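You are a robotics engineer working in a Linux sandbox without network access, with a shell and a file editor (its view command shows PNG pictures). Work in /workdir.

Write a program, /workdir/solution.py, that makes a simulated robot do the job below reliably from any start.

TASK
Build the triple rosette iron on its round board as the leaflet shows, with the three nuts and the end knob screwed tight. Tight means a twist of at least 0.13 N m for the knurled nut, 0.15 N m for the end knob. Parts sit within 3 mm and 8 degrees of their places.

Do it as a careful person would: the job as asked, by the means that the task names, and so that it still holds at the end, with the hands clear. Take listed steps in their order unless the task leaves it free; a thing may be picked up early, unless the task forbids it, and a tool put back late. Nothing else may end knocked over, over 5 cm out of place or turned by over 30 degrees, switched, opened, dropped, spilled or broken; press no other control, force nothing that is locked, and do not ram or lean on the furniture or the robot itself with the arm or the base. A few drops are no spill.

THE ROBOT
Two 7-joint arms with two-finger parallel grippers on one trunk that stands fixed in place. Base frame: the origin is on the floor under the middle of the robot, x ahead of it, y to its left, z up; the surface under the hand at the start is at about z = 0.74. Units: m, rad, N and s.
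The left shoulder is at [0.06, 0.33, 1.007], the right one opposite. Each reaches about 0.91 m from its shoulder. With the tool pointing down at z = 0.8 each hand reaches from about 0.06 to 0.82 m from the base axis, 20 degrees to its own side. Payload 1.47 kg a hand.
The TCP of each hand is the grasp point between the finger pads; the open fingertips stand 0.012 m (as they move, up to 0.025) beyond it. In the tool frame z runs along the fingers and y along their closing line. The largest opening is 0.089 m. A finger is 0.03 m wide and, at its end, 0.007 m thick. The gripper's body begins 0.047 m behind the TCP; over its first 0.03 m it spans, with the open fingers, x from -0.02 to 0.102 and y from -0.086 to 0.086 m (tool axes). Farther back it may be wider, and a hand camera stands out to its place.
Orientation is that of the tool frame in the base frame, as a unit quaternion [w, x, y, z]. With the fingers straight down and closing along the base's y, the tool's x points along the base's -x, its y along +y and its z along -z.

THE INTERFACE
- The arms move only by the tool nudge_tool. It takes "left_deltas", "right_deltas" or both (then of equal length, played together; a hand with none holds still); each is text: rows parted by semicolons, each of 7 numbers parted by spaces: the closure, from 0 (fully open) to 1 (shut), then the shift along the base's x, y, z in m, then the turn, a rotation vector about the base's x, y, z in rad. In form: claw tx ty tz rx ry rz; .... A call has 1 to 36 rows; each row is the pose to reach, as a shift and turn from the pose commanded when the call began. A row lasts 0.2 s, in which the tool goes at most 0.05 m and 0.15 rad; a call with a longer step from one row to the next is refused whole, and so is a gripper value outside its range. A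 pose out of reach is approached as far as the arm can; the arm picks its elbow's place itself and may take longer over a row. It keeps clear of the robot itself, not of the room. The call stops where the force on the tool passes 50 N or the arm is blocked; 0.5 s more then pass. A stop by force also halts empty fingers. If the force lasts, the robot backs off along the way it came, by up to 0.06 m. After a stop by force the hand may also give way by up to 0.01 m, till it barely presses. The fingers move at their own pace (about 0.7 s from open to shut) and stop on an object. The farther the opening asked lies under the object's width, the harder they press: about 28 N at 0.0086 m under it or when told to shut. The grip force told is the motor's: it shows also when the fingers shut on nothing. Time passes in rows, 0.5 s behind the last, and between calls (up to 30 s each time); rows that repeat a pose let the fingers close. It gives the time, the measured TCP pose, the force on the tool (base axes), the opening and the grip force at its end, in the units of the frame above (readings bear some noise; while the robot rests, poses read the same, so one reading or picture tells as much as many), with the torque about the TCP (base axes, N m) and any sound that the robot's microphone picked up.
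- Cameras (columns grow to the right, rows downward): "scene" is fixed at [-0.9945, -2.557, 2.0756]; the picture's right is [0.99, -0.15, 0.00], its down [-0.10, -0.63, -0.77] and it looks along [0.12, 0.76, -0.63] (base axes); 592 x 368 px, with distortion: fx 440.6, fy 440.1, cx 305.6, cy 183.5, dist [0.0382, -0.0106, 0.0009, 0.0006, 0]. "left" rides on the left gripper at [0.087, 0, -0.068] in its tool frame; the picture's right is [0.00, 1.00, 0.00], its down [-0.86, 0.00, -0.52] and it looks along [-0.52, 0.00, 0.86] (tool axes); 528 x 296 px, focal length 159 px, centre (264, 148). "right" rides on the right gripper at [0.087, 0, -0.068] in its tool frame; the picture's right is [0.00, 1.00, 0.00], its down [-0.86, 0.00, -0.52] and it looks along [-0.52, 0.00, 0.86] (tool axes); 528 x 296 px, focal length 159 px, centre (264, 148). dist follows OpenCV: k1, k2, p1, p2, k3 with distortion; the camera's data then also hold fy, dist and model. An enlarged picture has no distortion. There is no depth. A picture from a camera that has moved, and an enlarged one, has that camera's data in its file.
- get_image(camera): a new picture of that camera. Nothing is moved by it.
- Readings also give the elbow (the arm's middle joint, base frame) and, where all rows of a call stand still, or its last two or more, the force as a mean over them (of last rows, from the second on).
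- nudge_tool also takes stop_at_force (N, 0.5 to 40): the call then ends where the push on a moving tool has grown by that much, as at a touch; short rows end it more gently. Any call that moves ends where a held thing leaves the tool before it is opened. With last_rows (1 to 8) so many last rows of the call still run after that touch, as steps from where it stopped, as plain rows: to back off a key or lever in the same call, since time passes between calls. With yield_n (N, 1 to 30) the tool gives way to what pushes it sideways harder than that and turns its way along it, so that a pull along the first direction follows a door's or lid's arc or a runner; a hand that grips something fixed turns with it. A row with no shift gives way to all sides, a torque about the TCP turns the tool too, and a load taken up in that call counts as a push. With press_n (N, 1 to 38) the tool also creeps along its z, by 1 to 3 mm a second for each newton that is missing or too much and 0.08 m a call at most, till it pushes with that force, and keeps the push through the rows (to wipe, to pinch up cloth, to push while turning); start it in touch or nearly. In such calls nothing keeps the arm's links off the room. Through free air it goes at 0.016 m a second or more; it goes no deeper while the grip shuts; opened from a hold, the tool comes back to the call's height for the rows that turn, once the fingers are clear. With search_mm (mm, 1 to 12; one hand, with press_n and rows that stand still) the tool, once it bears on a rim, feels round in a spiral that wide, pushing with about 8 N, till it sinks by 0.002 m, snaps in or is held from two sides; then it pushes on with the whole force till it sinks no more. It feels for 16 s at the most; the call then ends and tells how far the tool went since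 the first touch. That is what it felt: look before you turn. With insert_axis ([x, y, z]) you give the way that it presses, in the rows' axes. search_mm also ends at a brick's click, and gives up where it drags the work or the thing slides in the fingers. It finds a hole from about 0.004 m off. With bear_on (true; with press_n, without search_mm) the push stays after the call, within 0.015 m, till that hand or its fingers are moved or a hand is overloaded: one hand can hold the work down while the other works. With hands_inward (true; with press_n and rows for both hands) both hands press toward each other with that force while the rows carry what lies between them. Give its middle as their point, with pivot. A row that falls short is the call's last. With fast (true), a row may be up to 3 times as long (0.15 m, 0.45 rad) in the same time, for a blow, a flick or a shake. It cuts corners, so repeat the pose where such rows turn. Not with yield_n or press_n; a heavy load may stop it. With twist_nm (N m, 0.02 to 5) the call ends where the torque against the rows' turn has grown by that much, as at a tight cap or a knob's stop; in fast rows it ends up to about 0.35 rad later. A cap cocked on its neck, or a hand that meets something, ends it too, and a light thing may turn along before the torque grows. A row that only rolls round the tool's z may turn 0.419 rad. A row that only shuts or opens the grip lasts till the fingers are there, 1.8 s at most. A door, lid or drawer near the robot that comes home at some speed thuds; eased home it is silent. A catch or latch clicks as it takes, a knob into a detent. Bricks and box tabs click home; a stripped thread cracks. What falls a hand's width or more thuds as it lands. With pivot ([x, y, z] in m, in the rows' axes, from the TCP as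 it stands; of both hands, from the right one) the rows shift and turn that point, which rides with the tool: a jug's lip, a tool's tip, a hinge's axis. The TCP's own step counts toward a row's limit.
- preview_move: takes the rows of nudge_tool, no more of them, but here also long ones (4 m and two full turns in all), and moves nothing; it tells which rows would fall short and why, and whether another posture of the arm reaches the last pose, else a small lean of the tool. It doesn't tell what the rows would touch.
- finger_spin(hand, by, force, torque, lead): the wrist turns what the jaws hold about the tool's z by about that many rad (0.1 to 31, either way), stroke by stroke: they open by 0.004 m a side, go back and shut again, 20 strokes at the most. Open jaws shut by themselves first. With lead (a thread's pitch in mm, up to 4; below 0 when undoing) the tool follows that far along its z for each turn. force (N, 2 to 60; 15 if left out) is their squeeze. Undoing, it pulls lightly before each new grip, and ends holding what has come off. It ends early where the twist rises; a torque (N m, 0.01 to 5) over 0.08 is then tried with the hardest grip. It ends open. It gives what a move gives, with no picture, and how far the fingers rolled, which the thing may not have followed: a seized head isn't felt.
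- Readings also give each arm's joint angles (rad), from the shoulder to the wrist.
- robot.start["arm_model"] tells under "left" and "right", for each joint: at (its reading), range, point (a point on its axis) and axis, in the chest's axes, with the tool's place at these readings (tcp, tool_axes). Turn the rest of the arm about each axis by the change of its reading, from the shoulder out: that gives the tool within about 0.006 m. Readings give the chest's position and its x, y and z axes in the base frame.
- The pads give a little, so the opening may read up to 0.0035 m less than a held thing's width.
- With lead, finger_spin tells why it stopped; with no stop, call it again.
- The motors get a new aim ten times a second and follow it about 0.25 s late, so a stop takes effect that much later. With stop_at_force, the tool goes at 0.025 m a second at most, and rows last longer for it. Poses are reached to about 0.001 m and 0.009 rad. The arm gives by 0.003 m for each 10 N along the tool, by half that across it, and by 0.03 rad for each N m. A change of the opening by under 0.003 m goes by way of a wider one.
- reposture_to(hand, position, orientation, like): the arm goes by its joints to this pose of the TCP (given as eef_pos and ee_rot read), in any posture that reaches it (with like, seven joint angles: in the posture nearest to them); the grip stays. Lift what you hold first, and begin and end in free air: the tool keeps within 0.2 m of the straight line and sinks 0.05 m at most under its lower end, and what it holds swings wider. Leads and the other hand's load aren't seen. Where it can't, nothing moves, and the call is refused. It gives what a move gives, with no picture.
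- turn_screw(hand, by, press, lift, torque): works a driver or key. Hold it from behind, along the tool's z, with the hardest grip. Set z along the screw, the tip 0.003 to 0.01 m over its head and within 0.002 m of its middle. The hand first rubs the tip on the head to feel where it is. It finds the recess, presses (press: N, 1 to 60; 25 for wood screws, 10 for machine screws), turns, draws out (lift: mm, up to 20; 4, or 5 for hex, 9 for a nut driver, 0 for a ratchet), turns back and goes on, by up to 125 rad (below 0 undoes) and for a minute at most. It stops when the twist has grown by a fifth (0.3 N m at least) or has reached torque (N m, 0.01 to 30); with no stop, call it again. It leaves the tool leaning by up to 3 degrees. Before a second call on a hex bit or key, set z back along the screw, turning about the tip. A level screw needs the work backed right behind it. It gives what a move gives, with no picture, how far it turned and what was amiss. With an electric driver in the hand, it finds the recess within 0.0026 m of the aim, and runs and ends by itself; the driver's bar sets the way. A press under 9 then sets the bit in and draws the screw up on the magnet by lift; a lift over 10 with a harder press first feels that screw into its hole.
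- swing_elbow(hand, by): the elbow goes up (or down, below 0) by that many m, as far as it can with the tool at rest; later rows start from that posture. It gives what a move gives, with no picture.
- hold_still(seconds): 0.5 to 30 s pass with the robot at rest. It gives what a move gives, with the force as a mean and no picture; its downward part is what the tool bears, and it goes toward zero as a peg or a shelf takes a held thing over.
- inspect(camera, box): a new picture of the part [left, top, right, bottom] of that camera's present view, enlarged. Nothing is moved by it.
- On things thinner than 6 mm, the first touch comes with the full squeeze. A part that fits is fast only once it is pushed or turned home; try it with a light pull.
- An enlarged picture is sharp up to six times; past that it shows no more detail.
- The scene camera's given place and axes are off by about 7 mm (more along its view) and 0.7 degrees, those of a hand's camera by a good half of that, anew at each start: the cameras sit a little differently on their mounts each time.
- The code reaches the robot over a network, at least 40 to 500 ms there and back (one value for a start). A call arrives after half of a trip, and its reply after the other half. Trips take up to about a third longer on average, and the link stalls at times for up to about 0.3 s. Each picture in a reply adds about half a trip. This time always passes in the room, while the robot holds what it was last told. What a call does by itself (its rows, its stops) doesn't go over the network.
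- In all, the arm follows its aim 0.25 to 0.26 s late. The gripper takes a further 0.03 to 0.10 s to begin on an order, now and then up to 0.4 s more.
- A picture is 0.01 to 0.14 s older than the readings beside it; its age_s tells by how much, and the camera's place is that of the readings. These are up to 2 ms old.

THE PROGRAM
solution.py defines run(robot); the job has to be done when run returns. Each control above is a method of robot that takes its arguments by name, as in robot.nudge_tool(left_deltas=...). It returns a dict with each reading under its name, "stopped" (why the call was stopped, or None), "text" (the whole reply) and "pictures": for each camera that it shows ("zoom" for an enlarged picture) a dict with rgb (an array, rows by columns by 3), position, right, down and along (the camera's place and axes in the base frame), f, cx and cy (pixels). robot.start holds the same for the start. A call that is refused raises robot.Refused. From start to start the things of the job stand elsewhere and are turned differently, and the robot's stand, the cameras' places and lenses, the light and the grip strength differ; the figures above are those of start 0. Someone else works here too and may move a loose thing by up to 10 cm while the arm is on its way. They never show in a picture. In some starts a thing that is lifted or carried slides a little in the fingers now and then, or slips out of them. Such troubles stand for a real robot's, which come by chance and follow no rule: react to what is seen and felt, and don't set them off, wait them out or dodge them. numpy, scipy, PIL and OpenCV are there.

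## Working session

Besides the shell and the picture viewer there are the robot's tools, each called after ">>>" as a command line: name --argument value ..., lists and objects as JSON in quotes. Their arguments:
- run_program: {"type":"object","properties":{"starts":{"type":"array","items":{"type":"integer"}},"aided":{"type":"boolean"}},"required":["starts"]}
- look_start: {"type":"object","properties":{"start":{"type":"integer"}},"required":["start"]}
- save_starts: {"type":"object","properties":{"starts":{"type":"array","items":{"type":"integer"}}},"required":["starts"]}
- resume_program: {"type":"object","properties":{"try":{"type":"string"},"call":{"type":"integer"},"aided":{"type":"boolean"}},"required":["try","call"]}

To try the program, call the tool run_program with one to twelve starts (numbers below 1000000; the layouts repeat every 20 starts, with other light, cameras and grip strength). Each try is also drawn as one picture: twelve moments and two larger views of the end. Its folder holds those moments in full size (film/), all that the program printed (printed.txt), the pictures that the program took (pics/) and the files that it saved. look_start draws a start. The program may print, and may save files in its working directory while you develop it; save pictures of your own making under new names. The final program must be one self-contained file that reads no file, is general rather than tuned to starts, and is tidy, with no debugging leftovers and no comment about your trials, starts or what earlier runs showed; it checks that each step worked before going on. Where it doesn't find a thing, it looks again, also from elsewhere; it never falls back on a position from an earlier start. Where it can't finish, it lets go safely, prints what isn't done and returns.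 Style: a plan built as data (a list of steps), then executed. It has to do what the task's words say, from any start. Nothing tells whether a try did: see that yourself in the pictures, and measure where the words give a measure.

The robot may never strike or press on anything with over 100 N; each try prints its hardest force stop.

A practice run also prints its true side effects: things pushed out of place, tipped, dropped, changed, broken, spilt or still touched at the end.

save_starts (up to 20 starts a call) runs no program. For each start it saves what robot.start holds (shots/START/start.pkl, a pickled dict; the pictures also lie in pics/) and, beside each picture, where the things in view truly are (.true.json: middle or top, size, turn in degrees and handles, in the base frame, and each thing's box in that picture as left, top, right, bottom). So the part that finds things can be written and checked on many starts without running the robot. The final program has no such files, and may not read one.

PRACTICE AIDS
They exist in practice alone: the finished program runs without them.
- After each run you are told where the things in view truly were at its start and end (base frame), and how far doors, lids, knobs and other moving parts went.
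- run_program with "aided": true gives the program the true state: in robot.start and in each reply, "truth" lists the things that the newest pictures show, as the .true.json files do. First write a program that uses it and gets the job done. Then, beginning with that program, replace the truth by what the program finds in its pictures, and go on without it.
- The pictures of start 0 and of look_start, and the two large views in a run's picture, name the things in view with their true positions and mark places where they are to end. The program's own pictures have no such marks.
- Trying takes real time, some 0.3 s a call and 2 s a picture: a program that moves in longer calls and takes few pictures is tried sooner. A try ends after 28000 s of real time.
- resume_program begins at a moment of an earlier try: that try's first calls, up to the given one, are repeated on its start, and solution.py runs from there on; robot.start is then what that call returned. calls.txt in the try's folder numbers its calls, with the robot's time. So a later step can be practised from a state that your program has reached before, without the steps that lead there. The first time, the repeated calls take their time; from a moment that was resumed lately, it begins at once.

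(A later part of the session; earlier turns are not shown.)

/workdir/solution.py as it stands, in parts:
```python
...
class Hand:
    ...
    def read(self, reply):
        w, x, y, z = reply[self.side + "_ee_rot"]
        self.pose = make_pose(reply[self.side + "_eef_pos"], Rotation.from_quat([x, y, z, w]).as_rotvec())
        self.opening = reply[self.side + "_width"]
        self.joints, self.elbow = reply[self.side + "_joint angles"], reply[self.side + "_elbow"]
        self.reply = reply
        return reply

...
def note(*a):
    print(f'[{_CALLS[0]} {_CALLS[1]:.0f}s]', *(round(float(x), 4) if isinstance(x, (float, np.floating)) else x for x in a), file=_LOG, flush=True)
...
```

```bash
cd /workdir/dev; cat src/70_job.py; cat m1.py m8.py
```

```text
# ------------------------------------------------------------------ the job

# `seat` is a part's pose on the board, `entry` the height at which it meets the pegs, studs or rod.
Place = namedtuple("Place", "shape seat entry")
# `pose` is the tool's in the part's frame, `sweep` the poses through which it tips the part from there,
# `play` how much wider than the part the fingers come, and `room` the clearance that the hand must keep.
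Grip = namedtuple("Grip", "cost width pose sweep play room", defaults=[(), 0.02, 0.003])
Way = namedtuple("Way", "cost hand grip")
YAWS = np.arange(24) * TURN / 24
LEANS = (0.0, 0.3, 0.55, -0.3, -0.5, 0.85)
LEAN_RANGE = (-0.8, 1.3)
CROSSING = 0.85  # how far an arm turns toward the other side to set a part down
HOVER = 0.04
PAD = 0.015  # half a finger's width
ATTEMPTS = 12


def standing_grip(shape, yaw, lean):
    """The grip of a part from above; leaning, the fingertips take a low one near their lower corner."""
    aside = 0.01 * lean * (shape.hold < 0.01)
    height = max(shape.hold + 0.006 * abs(np.tan(lean)), 0.0025 + (PAD + 0.002 - abs(aside)) * abs(np.sin(lean)))
    return tool_pose((0, 0, height), yaw, lean) @ upright(aside, 0, -fingertip(shape.width))


def sides_of(shape, cramped):
    """The directions from which the fingers can close on a part, as (cost, width, frame)."""
    for yaw in YAWS:
        skew = np.arcsin(abs(np.sin(yaw) * np.sin(shape.tilt)))
        if not (shape.tilt and shape.period) or abs(np.sin(yaw)) < 0.01:
            yield 0, shape.width, upright(yaw=yaw)
        elif shape.kind.height < 0.03 and (cramped or skew > 1.5):
            across = shape.hull[:, :2] @ direction(yaw + np.pi / 2)
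            yield 20 * np.sin(2 * skew), np.ptp(across), upright(yaw=yaw) @ upright(y=(across.min() + across.max()) / 2)


def carrying_grips(shape, cramped):
    """Grips that keep a part as it stands or lies; in a cramped place also narrow, oblique and off-centre ones."""
    for cost, width, side in sides_of(shape, cramped):
        grips = [Grip(cost + 6 * abs(lean) + 3 * (not 0 <= lean < 0.6), width, side @ standing_grip(shape, 0, lean))
                 for lean in LEANS]
        grips += [Grip(cost + 4, width, grips[0].pose @ upright(aside)) for aside in (-0.009, 0.009) * cramped]
        yield from grips
        for extra, room in ((2, 0.003), (20, 0), (40, -0.004)) * cramped:
            yield from [grip._replace(cost=grip.cost + extra, play=0.009, room=room) for grip in grips]


def tipping_grips(shape, tilt):
    """Grips from which the hand's lean tips a fallen part to that tilt."""
    stages = [shape.tilted(stage, shape.spin) for stage in np.linspace(shape.tilt, tilt, 5)]
    before, after = stages[0].waist, stages[-1].waist
    aside = np.linspace(-0.008, 0.008, 17)
    for yaw, change in ((0, tilt - shape.tilt), (np.pi, shape.tilt - tilt)):
        for lean in np.linspace(LEAN_RANGE[0] - min(change, 0), LEAN_RANGE[1] - max(change, 0), 9):
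            depths = [(height - PAD * abs(np.sin(angle)) + aside * np.sin(angle)) / np.cos(angle)
                      for height, angle in ((before - 0.002, lean), (after + 0.002, lean + change))]
            depth = np.minimum(*depths).clip(max=0.01) - 0.01 * np.abs(aside)
            grip = tool_pose((0, 0, before), yaw, lean) @ upright(aside[depth.argmax()], 0, depth.max() - fingertip(shape.width))
            bite = depth.max() + np.ptp(shape.barrel) / 2 * abs(grip[:3, 2] @ shape.rest[:3, 2])
            for turn in ([0] if shape.period else YAWS) if bite > 0.003 else []:
                poses = [upright(yaw=turn) @ stage.rest @ inverse(shape.rest) @ grip for stage in stages]
                yield Grip(500 * max(0, 0.006 - bite) + 2 * abs(lean) + 4 * tilt, shape.width, poses[0], poses[1:])


def over(part, grip, gap):
    """The tool's pose over a grip, with the fingertips that far above the part."""
    tips = apply(grip.pose, (0, 0, fingertip(grip.width)))[2]
    return part.pose @ shifted(grip.pose, z=part.shape.height - tips + gap)


class Job(Bench):
    """Carries out the steps, and tries again after a mishap."""

    def __init__(self, robot):
        super().__init__(robot)
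        self.mishaps = []

    # -- choosing how to take and to place a part

    def room(self, hand, pose, opening, without):
        points = hand.points(pose, opening)
        return self.scene.clearance(points, without) if points[:, 2].min() > self.scene.table - 0.003 else -np.inf

    def strain(self, hand, pose):
        """How awkward a pose is: a turned or straight wrist, a stretched arm, or an attitude that has led to a mishap."""
        repeats = sum(other is hand and np.linalg.norm(rotvec_between(old, pose)) < 0.4 for other, old in self.mishaps)
        posture = hand.posture(pose)
        return abs(hand.roll_at(pose)) + 20 * max(0, 0.05 - posture.spare) + 4 * max(0, 0.5 - posture.bend) + 3 * repeats

    def placing(self, hand, part, inside, place):
        """The best way for a hand to put a part, held like this, in its place: (cost, seat), or None."""
        shape, board = part.shape, self.board.pose
        if shape.thread and tilt_of(inside) > 0.25:
            return None
        turns = np.arange(0, TURN - 0.01, shape.period) if shape.period else YAWS
        passed, span, spare_roll = [part, self.board], shape.stroke, 0.6
        if shape is NUT:
            toward_rod = yaw_of(place.seat) - yaw_of(place.seat @ inverse(inside))
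            turns = toward_rod + np.array([NUT_WINDOW[1], -NUT_WINDOW[0]])
            passed, spare_roll = passed + self.scene.fitted(), 0.04
        best = None
        for turn in turns:
            seat = turned(place.seat, turn)
            tool = board @ seat @ inverse(inside)
            poses = [turned(tool, -angle) for angle in np.unique(np.linspace(0, span, 4))]
            above = shifted(tool, z=place.entry - seat[2, 3] + 0.025)
            if all(hand.reaches(pose, spare_roll) for pose in poses + [above]):
                cost = self.strain(hand, turned(above, -span / 2))
                if best is None or cost < best[0]:
                    room = min(self.room(hand, pose, shape.width + 0.012, passed) for pose in poses)
                    cost += 150 * max(0, 0.02 - room)
                    if room > 0.001 and (best is None or cost < best[0]):
                        best = cost, seat
        return best

    def best_way(self, part, grips, place=None):
        """The best hand and grip, if a place is given one that serves to put the part there; None if there is none."""
        options = []
        for hand, grip in itertools.product(self.hands, grips):
            poses = [part.pose @ pose for pose in (grip.pose, *grip.sweep)]
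            if all(hand.reaches(pose) for pose in poses + [over(part, grip, HOVER)]):
                crossing = max(0, -hand.outward * part.pose[1, 3])
                options.append((grip.cost + max(self.strain(hand, pose) for pose in poses) + 3 * crossing, hand, grip, poses))
        best = Way(np.inf, None, None)
        for cost, hand, grip, poses in sorted(options, key=lambda option: option[0]):
            if cost >= best.cost:
                break
            room = min(self.room(hand, pose, grip.width + grip.play, [part])
                       for pose in poses[::2] + [over(part, grip, 0.012)])
            cost += 200 * max(0, 0.02 - room)
            if room > grip.room and cost < best.cost:
                placing = self.placing(hand, part, inverse(grip.pose), place) if place else (0, None)
                if placing and cost + placing[0] < best.cost:
                    best = Way(cost + placing[0], hand, grip)
        return best if best.hand else None

    def taking(self, part, place=None):
        """The best way to take a part and carry it."""
        return self.best_way(part, carrying_grips(part.shape, cramped=not place), place)

    def tipping(self, part):
        """The best way to tip a fallen part toward upright where it lies, if that is on the open table."""
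        shape = part.shape
        footprint = apply(upright(*part.pose[:2, 3], self.scene.table), rings((shape.radius, 0)))
        if self.scene.clearance(footprint, [part]) < 0.003:
            return None
        tilts = [tilt for tilt in shape.releases if 0.1 < shape.tilt - tilt < 1.9]
        return self.best_way(part, [grip for tilt in tilts for grip in tipping_grips(shape, tilt)])

    def spots_for(self, hand, way_on):
        """Free poses on the table for the held part, from which `way_on(part)` finds a way: (cost, pose)."""
        part = hand.held
        spots = [upright(*spot, self.scene.table) for spot in self.scene.free_spots(part)]
        spots = [spot for spot in spots if hand.outward * hand.azimuth(spot) > -CROSSING]
        for spot in spots[2 * len(self.mishaps):][:100]:
            for turn in (2.3, 3.9, 1.6, 4.7, np.pi):
                part.pose = turned(spot, hand.azimuth(spot) + turn - yaw_of(inverse(hand.inside)))
                tool = part.pose @ inverse(hand.inside)
                if (all(hand.reaches(shifted(tool, z=z)) for z in (0, 0.06))
                        and self.room(hand, tool, hand.width + 0.012, [part]) > MARGIN):
                    if way := way_on(part):
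                        yield way.cost + self.strain(hand, tool), part.pose
                    if not part.shape.tilt:
                        break

    # -- handling

    def pick(self, part, hand, grip):
        note("grasp", part.shape.name, hand.side, yaw_of(part.pose @ grip.pose), round(np.arcsin(grip.pose[2, 0]), 2), grip.width)
        self.travel(hand, over(part, grip, HOVER))
        hand.set_opening(grip.width + grip.play)
        self.measure(hand, part, 0.012)
        hand.go(hand.line(hand.pose, over(part, grip, 0.012), step=0.01), stop_at_force=8)
        self.measure(hand, part, 0.003)
        hand.settle(over(part, grip, 0.012))
        goal = part.pose @ grip.pose
        if hand.feel(goal, 5):
            raise Trouble(f"the fingers met something beside the {part.shape.name}")
        hand.set_opening(max(0, grip.width - 0.009), rest=4)
        note("grip", hand.opening, hand.reply[hand.side + "_grip_force"], 1000 * (hand.pose - goal)[:3, 3])
        hand.width = grip.width
        try:
            if not hand.grips():
                raise Moved(part)
            self.measure(hand, part, 0.003)
        except (Moved, Trouble):
            hand.set_opening(grip.width + grip.play)
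            raise
        hand.held, hand.inside = part, inverse(hand.pose) @ part.pose

    def set_aside(self, hand, way_on):
        """Put the held part down on a free spot of the table, from which there is a way on."""
        part, spots = hand.held, list(itertools.islice(self.spots_for(hand, way_on), 5))
        if not spots:
            raise Trouble(f"there is no free spot for the {part.shape.name}")
        part.pose = pose = min(spots, key=lambda spot: spot[0])[1]
        note("set aside", part.shape.name, pose[:3, 3])
        self.travel(hand, shifted(pose @ inverse(hand.inside), z=0.025))
        hand.lower(0.05, 4)
        if (hand.pose @ hand.inside - pose)[2, 3] > 0.009:
            hand.inside = inverse(hand.pose) @ pose
            raise Trouble(f"the {part.shape.name} has slid in the fingers, or its spot is not free")
        hand.release()

    def tip_up(self, part):
        """Tip a fallen part toward upright; where there is no room for that, first move it to where there is."""
        if not any(hand.held for hand in self.hands):
            way = self.tipping(part) or self.taking(part)
            if not way:
                raise Trouble(f"no hand can take the fallen {part.shape.name}")
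            _, hand, grip = way
            self.pick(part, hand, grip)
            if grip.sweep:
                note("tip", round(np.arcsin(grip.sweep[-1][2, 0]), 2))
                lifted = shifted(hand.pose @ inverse(grip.pose), z=0.008)
                corners = [hand.pose] + [lifted @ pose for pose in (grip.pose, *grip.sweep)]
                with contextlib.suppress(Trouble):
                    hand.go([pose for start, end in zip(corners, corners[1:]) for pose in hand.line(start, end)])
                hand.lower(0.012, 4)
                hand.release()
        for hand in self.hands:
            if hand.held:
                self.set_aside(hand, self.tipping)
        part.lose()

    def restore(self):
        """Find what has moved, and stand up what has fallen over."""
        if self.board.lost:
            self.survey()
        for part in self.scene.parts[1:]:
            for _ in range(6):
                if part.lost:
                    self.find_again(part)
                if not part.shape.tilt:
                    break
                self.tip_up(part)
            else:
                raise GaveUp(f"the {part.shape.name} does not stay upright")

    def loose(self, shape):
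        return [part for part in self.scene.parts if part.shape is shape and part.seat is None]

    def fell_into(self, place):
        """Whether a part that slipped from the fingers was found in its place; it counts as fitted then."""
        shape = place.shape
        for part in self.loose(shape):
            offset = inverse(self.board.pose @ place.seat) @ part.pose
            skew = wrap(yaw_of(offset), shape.period) if shape.period else 0
            if (not any(hand.held for hand in self.hands) and tilt_of(offset) < 0.1 and abs(skew) < 0.08
                    and np.hypot(*offset[:2, 3]) < 0.002 and offset[2, 3] < shape.thread + 0.002):
                part.seat = turned(place.seat, yaw_of(offset) - skew)
                part.pose = self.board.pose @ part.seat
                return True
        return False

    def fetch(self, place):
        """Get the part for a place into a hand that can put it there, if need be by way of the table."""
        for _ in range(3):
            if not any(hand.held for hand in self.hands):
                for aim in (place, None):
                    ways = [(*way, part) for part in self.loose(place.shape) if (way := self.taking(part, aim))]
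                    if ways:
                        break
                else:
                    raise Trouble(f"no hand can take the {place.shape.name}")
                _, hand, grip, part = min(ways, key=lambda way: way[0])
                self.pick(part, hand, grip)
            hand = next(hand for hand in self.hands if hand.held)
            if self.placing(hand, hand.held, hand.inside, place):
                return hand
            self.set_aside(hand, lambda part: self.taking(part, place))
        raise Trouble(f"no hand can put the {place.shape.name} in its place")

    def come_over(self, hand, part, inside, place):
        """Bring the hand over a place, and choose the part's seat there, where the wrist's true roll is known."""
        for there in (False, True):
            placing = self.placing(hand, part, inside, place)
            if not placing:
                raise Trouble(f"the {hand.side} hand cannot work at the {part.shape.name}'s place")
            if there:
                return placing[1]
            tool = shifted(self.board.pose @ placing[1] @ inverse(inside), z=place.entry - place.seat[2, 3] + 0.024)
            self.travel(hand, self.cleared(hand, hand.eased(turned(tool, -part.shape.stroke / 2))))

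    def confirm(self, hand, part):
        """Look at a part that was let go, if need be from other sides, and make sure that it sits on its seat."""
        for turn in (None, 3.1, 2.1, 4.1):
            if turn is None:
                hand.move(shifted(hand.pose, z=0.02))
            else:
                side = seen_from(part.pose[:3, 3], hand.azimuth(part.pose) + turn, 0.3, 0.2)
                self.travel(hand, self.cleared(hand, side))
                self.measure_board(hand)
            offset = self.measure_fitted(hand, part)
            if offset is not None and np.abs(offset[:3, 3]).max() < 0.0035 and abs(yaw_of(offset)) < 0.135:
                return True
        return False

    # -- the steps

    def fit(self, place):
        """Bring a part over its place and lower it until it rests; a threaded part stays in the fingers."""
        if self.fell_into(place):
            return
        hand = self.fetch(place)
        part, depth = hand.held, place.entry - place.seat[2, 3]
        seat = self.come_over(hand, part, hand.inside, place)

        def tool_at(gap):
            return shifted(self.board.pose @ seat @ inverse(hand.inside), z=depth + gap)

        def shortfall():
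            return (hand.pose @ hand.inside - self.board.pose @ seat)[2, 3] - part.shape.thread

        self.travel(hand, turned(tool_at(0.024), -part.shape.stroke / 2))
        self.measure_board(hand)
        self.measure_held(hand)
        hand.settle(tool_at(0.003))
        hand.lower(depth + 0.008, 6)
        note("insert", 1000 * (hand.pose @ hand.inside - self.board.pose @ seat)[:3, 3], hand.reply.get(hand.side + "_ft_force"))
        if shortfall() > 0.0015:
            self.measure_held(hand)
        if (short := shortfall()) > 0.0028:
            hand.move(tool_at(0.01))
            raise Trouble(f"the {part.shape.name} stops {short / MM:.0f} mm too high")
        part.seat, part.pose = seat, self.board.pose @ seat
        if not part.shape.thread:
            hand.release()
            if not self.confirm(hand, part):
                part.seat = None
                raise Moved(part)

    def strokes_for(self, part, place):
        """The strokes that turn a part on its thread; a hand that is not there yet is brought there."""
        shape = part.shape

        def home(seat, inside):
            grip = standing_grip(shape, yaw_of(inverse(inside)), 0)
            return shifted(self.board.pose @ seat @ grip, z=shape.turning_hold - shape.hold)

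        for hand in self.hands:
            if hand.held:
                return Strokes(hand, home(part.seat, hand.inside), shape)
        inside = inverse(standing_grip(shape, 0, 0))
        ways = [(*way, hand) for hand in self.hands if (way := self.placing(hand, part, inside, place))]
        if not ways:
            raise Trouble(f"no hand can turn the {shape.name}")
        hand = min(ways, key=lambda way: way[0])[2]
        seat = self.come_over(hand, part, inside, place)
        self.travel(hand, shifted(turned(home(seat, inside), -shape.stroke / 2), z=0.04))
        hand.set_opening(shape.width + 0.009)
        self.measure_board(hand)
        hand.settle(shifted(home(seat, inside), z=0.025))
        if hand.lower(0.025, 6):
            raise Trouble(f"the fingers met something beside the {shape.name}")
        return Strokes(hand, home(seat, inside), shape)

    def skew(self, hand, mould):
        """How far a mould is turned from its outline."""
        offset = self.measure_fitted(hand, mould) if mould else None
        return 0.0 if offset is None else yaw_of(offset) - 0.02

    def screw(self, place):
        """Run a nut or the knob down and tighten it. A nut drags its mould round, so that is set straight first."""
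        shape, fitted = place.shape, self.scene.fitted()
        there = [part for part in fitted if apart(part.seat, place.seat) < MM]
        if not any(part.shape is shape for part in there):
            self.fit(place)
            return self.screw(place)
        part = next(part for part in there if part.shape is shape)
        mould = next((part for part in there if part.shape in MOULDS), None)
        strokes = self.strokes_for(part, place)
        hand, snug = strokes.hand, False
        if hand.held:
            strokes.catch_thread()
            if self.measure_fitted(hand, part, shape.thread) is None:
                part.seat = None
                raise Moved(part)
            strokes.run_down(TURN * (shape.thread / PITCH - 1.2) - strokes.span)
        for _ in range(90):
            skew = self.skew(hand, mould)
            if snug and abs(skew) < 0.08:
                break
            if snug:
                strokes.turn_lightly(-strokes.span)
                snug = False
            elif abs(skew) > 0.05:
                strokes.turn_lightly(skew - 0.02)
            else:
                snug = strokes.turn_bearing(0.11, 0.007, 0.11)
        else:
            raise Trouble(f"the {shape.name}'s thread does not come to an end")
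        if not any(strokes.turn_bearing(shape.torque + extra, 0.004, strokes.span / 16)
                   for extra in (0.08, 0.08, 0.06, 0.045, 0.03)):
            raise Trouble(f"the {shape.name} does not get tight")
        hand.move(turned(strokes.home, -strokes.span / 2))
        if not (self.confirm(hand, part) and (not mould or self.confirm(hand, mould))):
            raise Trouble(f"the {shape.name} does not sit as it should")

    def carry_out(self, step):
        """Do a step. After a mishap, look for what has moved and go about it in another way."""
        self.mishaps = []
        for _ in range(ATTEMPTS):
            try:
                self.restore()
                return step.action(self, *step.arguments)
            except (Moved, Trouble) as mishap:
                print(f"{step.name}: {mishap}")
                self.mishaps += [(hand, hand.pose) for hand in self.hands]
                if isinstance(mishap, Moved):
                    mishap.part.lose()
        raise GaveUp("it went wrong too often")

    def leave(self):
        """Stand down what is still held, and take both hands clear of the work."""
        for hand in self.hands:
            with contextlib.suppress(Moved, Trouble):
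                if hand.held and hand.held.seat is None:
                    self.set_aside(hand, self.taking)
            with contextlib.suppress(Moved, Trouble):
                if hand.held:
                    hand.lower(hand.pose[2, 3] - self.scene.table, 4)
                    hand.release()
                self.park(hand)


# ------------------------------------------------------------------ the plan

Step = namedtuple("Step", "name action arguments", defaults=[()])
STUD_TOP = BOARD_TOP + STUD_HEIGHT
STEM_BASE = BOARD_TOP + HUB_HEIGHT
ROD_TOP = STEM_BASE + STEM_HEIGHT
GUARD_BASE = STEM_BASE + COLLAR_HEIGHT
GRIP_BASE = GUARD_BASE + GUARD.height


def make_plan():
    """The leaflet's steps, in its order."""
    plan = [Step("find the parts", Job.survey), Step("calibrate the hand cameras on the board", Job.calibrate)]
    for shape, seat in zip(MOULDS, SEATS):
        plan.append(Step(f"set the {shape.name} in its outline", Job.fit, [Place(shape, seat, PEG_TOP)]))
    plan.append(Step("set the stem over the three studs", Job.fit, [Place(STEM, upright(z=STEM_BASE), STUD_TOP)]))
    for shape, seat in zip(MOULDS, SEATS):
        place = Place(NUT, shifted(seat, z=HUB_HEIGHT + ARM_THICKNESS), STUD_TOP)
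        plan.append(Step(f"screw a nut tight on the {shape.name}'s stud", Job.screw, [place]))
    return plan + [
        Step("slide the heat guard down the rod", Job.fit, [Place(GUARD, upright(z=GUARD_BASE), ROD_TOP)]),
        Step("slide the wooden grip down the rod", Job.fit, [Place(GRIP, upright(z=GRIP_BASE), ROD_TOP)]),
        Step("screw the end knob tight on the rod", Job.screw, [Place(KNOB, upright(z=GRIP_BASE + GRIP.height), ROD_TOP)]),
    ]


def run(robot):
    job, plan = Job(robot), make_plan()
    try:
        while plan:
            job.carry_out(plan[0])
            print("done:", plan.pop(0).name)
    except GaveUp as reason:
        print(f"stopping, as {reason}; not done: " + "; ".join(step.name for step in plan))
    finally:
        job.leave()

def run(robot):
    robot, job = _begin(robot)
    plan = make_plan()[_STATE['next'] if _STATE else 0:]
    try:
        while plan:
            job.carry_out(plan[0])
            note("done:", plan.pop(0).name)
            _dump(job, f'next{12 - len(plan)}', 12 - len(plan))
    except GaveUp as trouble:
        print(f"stopping, as {trouble}; not done: " + "; ".join(step.name for step in plan))
    finally:
        job.leave()
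    if len(job.scene.fitted()) > 3 and job.board.pose is not None:
        hand = min(job.hands, key=lambda h: apart(upright(*h.shoulder), job.board.pose))
        job.travel(hand, job.cleared(hand, seen_from(job.board.pose[:3, 3] + (0, 0, 0.08), hand.azimuth(job.board.pose) + 3.14, 0.3, 0.3)))
        hand.look(BOARD.box(job.board.pose, 0.03))

_TN = {'nut': 'knurl', 'end knob': 'end k', 'stem': 'three'}
_find = Bench.find_again
def _found(self, part):
    _find(self, part)
    kind = part.shape.kind; name = _TN.get(kind.name, kind.name[:5])
    ts = [(t['tilt'], t['centre']) for t in _CALLS[2] or [] if t['name'][:5] == name and np.hypot(*(t['centre'][:2] - part.pose[:2, 3])) < 0.06]
    note('CHECK', kind.name, round(np.degrees(part.shape.tilt or tilt_of(part.pose))), ts, 'r', apart(part.pose, self.board.pose), 'z', part.pose[2, 3] - self.scene.table)
Bench.find_again = _found
_PENDING = []
_come_over = Job.come_over
def _slipping(job, hand, part, inside, place):
    if _PENDING and hand.held:
        rng = _PENDING.pop()
        seat = job.placing(hand, part, hand.inside, place)[1]
        tool = shifted(job.board.pose @ seat @ inverse(hand.inside), z=place.entry - place.seat[2, 3] + 0.024)
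        goal = job.cleared(hand, hand.eased(turned(tool, -part.shape.stroke / 2)))
        path = job.route(hand, goal)
        limit = 0.125 if rng.random() < 0.6 else 9
        cut = int(rng.choice([i for i, p in enumerate(path) if i > 0 and apart(p @ hand.inside, job.board.pose) < limit]))
        path = path + [path[-1]] * 3
        if cut > 4: hand.follow(path[:cut - 3], rest=0); path = path[cut - 3:]; cut = 3
        aim = hand.pose; opened = 1 - (hand.width + 0.008) / FULL_OPENING
        note('DROP', part.shape.name, (inverse(job.board.pose) @ path[cut] @ hand.inside)[:3, 3])
        hand.held = None
        hand.send([(p[:3, 3] - aim[:3, 3], rotvec_between(aim, p), opened if i >= cut else hand.closure) for i, p in enumerate(path[:cut + 3])])
        hand.held = part
        hand.send([(np.zeros(3), np.zeros(3))] * 4)
        note('NOT DROPPED')
    return _come_over(job, hand, part, inside, place)
Job.come_over = _slipping
def _set_on(job, place):
    job.fit(place)
    for hand in job.hands:
        if hand.held: hand.release(); hand.move(shifted(hand.pose, z=0.02))
def _topple(job, part, rng):
    for _ in range(2):
        grips = [g for g in carrying_grips(part.shape, False) if abs(g.pose[2, 0] + 0.3) < 0.05]
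        way = job.best_way(part, [g._replace(sweep=[make_pose((0, 0, 0.075)) @ g.pose @ make_pose(rotvec=(0, a, 0)) for a in (0.8, 1.6)]) for g in grips])
        if not way: return note('NOWAY')
        _, hand, grip = way
        origin = part.pose.copy(); job.pick(part, hand, grip._replace(sweep=()))
        corners = [hand.pose, shifted(hand.pose, z=0.075)] + [origin @ p for p in grip.sweep]
        hand.go([p for a, b in zip(corners, corners[1:]) for p in hand.line(a, b)])
        note('DROP'); hand.release(); part.lose(); job.find_again(part)
        if part.shape.tilt: return
def run(robot):
    robot, job = _begin(robot)
    plan = make_plan()
    for step in plan[:2]: job.carry_out(step)
    rng = np.random.default_rng(int(abs(job.board.pose[0, 3]) * 1e7))
    for k, step in enumerate(plan[2:]):
        note('CASE', step.arguments[0].shape.name)
        _PENDING[:] = [rng] if rng.random() < (0.2 if k < 3 else 0.15 if k == 3 else 0.7 if k < 7 else 0.9) else []
        try:
            if k in (0, 1, 2, 7) and False:
                _PENDING.clear(); part = job.loose(step.arguments[0].shape)[0]
                try: _topple(job, part, rng)
                except Moved as e: note('TROUBLE x: topple', e); e.part.lose()
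                except Trouble as e:
                    note('TROUBLE x: topple', e)
                    for hand in job.hands:
                        if hand.held: hand.release(); part.lose()
            job.carry_out(step._replace(action=_set_on)); note('SET'); _dump(job, f'next{k + 3}', k + 3)
        except GaveUp as e:
            note('GAVEUP', e); job.leave()
            if k < 4: break
            bad = [p for p in job.scene.parts if p.lost or p.shape.tilt] or job.loose(step.arguments[0].shape)[:1]
            for part in bad:
                if part.pose is not None: job.scene.clutter = np.vstack([job.scene.clutter, part.columns()])
                part.shape = replace(part.shape.kind); part.pose = part.last_place = None
            if k in (7, 8): break
    job.leave()
```

```bash
cd /workdir/dev; cp -r src src_bak9; python final.py; python -c "import ast;ast.parse(open('../solution.py').read())"; grep -c "note(" ../solution.py; wc -l ../solution.py
cat final.py; ls ../runs | tail -12; df -h /workdir | tail -1
```

```text
1806 lines; longest 130
0
1806 ../solution.py
"""src without the dev notes -> solution.py"""
import glob,re
src=''.join(open(f).read() for f in sorted(glob.glob('/workdir/dev/src/*.py')))
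src=''.join(l for l in src.splitlines(True) if not re.match(r'\s*note\(',l))
assert 'note(' not in src and '_truth' not in src and '.index' not in src
src=re.sub(r'\n+(# -{20,})',r'\n\n\n\1',src)
open('/workdir/solution.py','w').write(src); compile(src,'s','exec')
print(len(src.splitlines()),'lines; longest',max(map(len,src.splitlines())))
034_start326
034_start327
035_start328
035_start329
035_start330
035_start331
035_start332
035_start333
035_start334
035_start335
035_start336
035_start337
/dev/vda        252G  4.5G   77G   6% /
```

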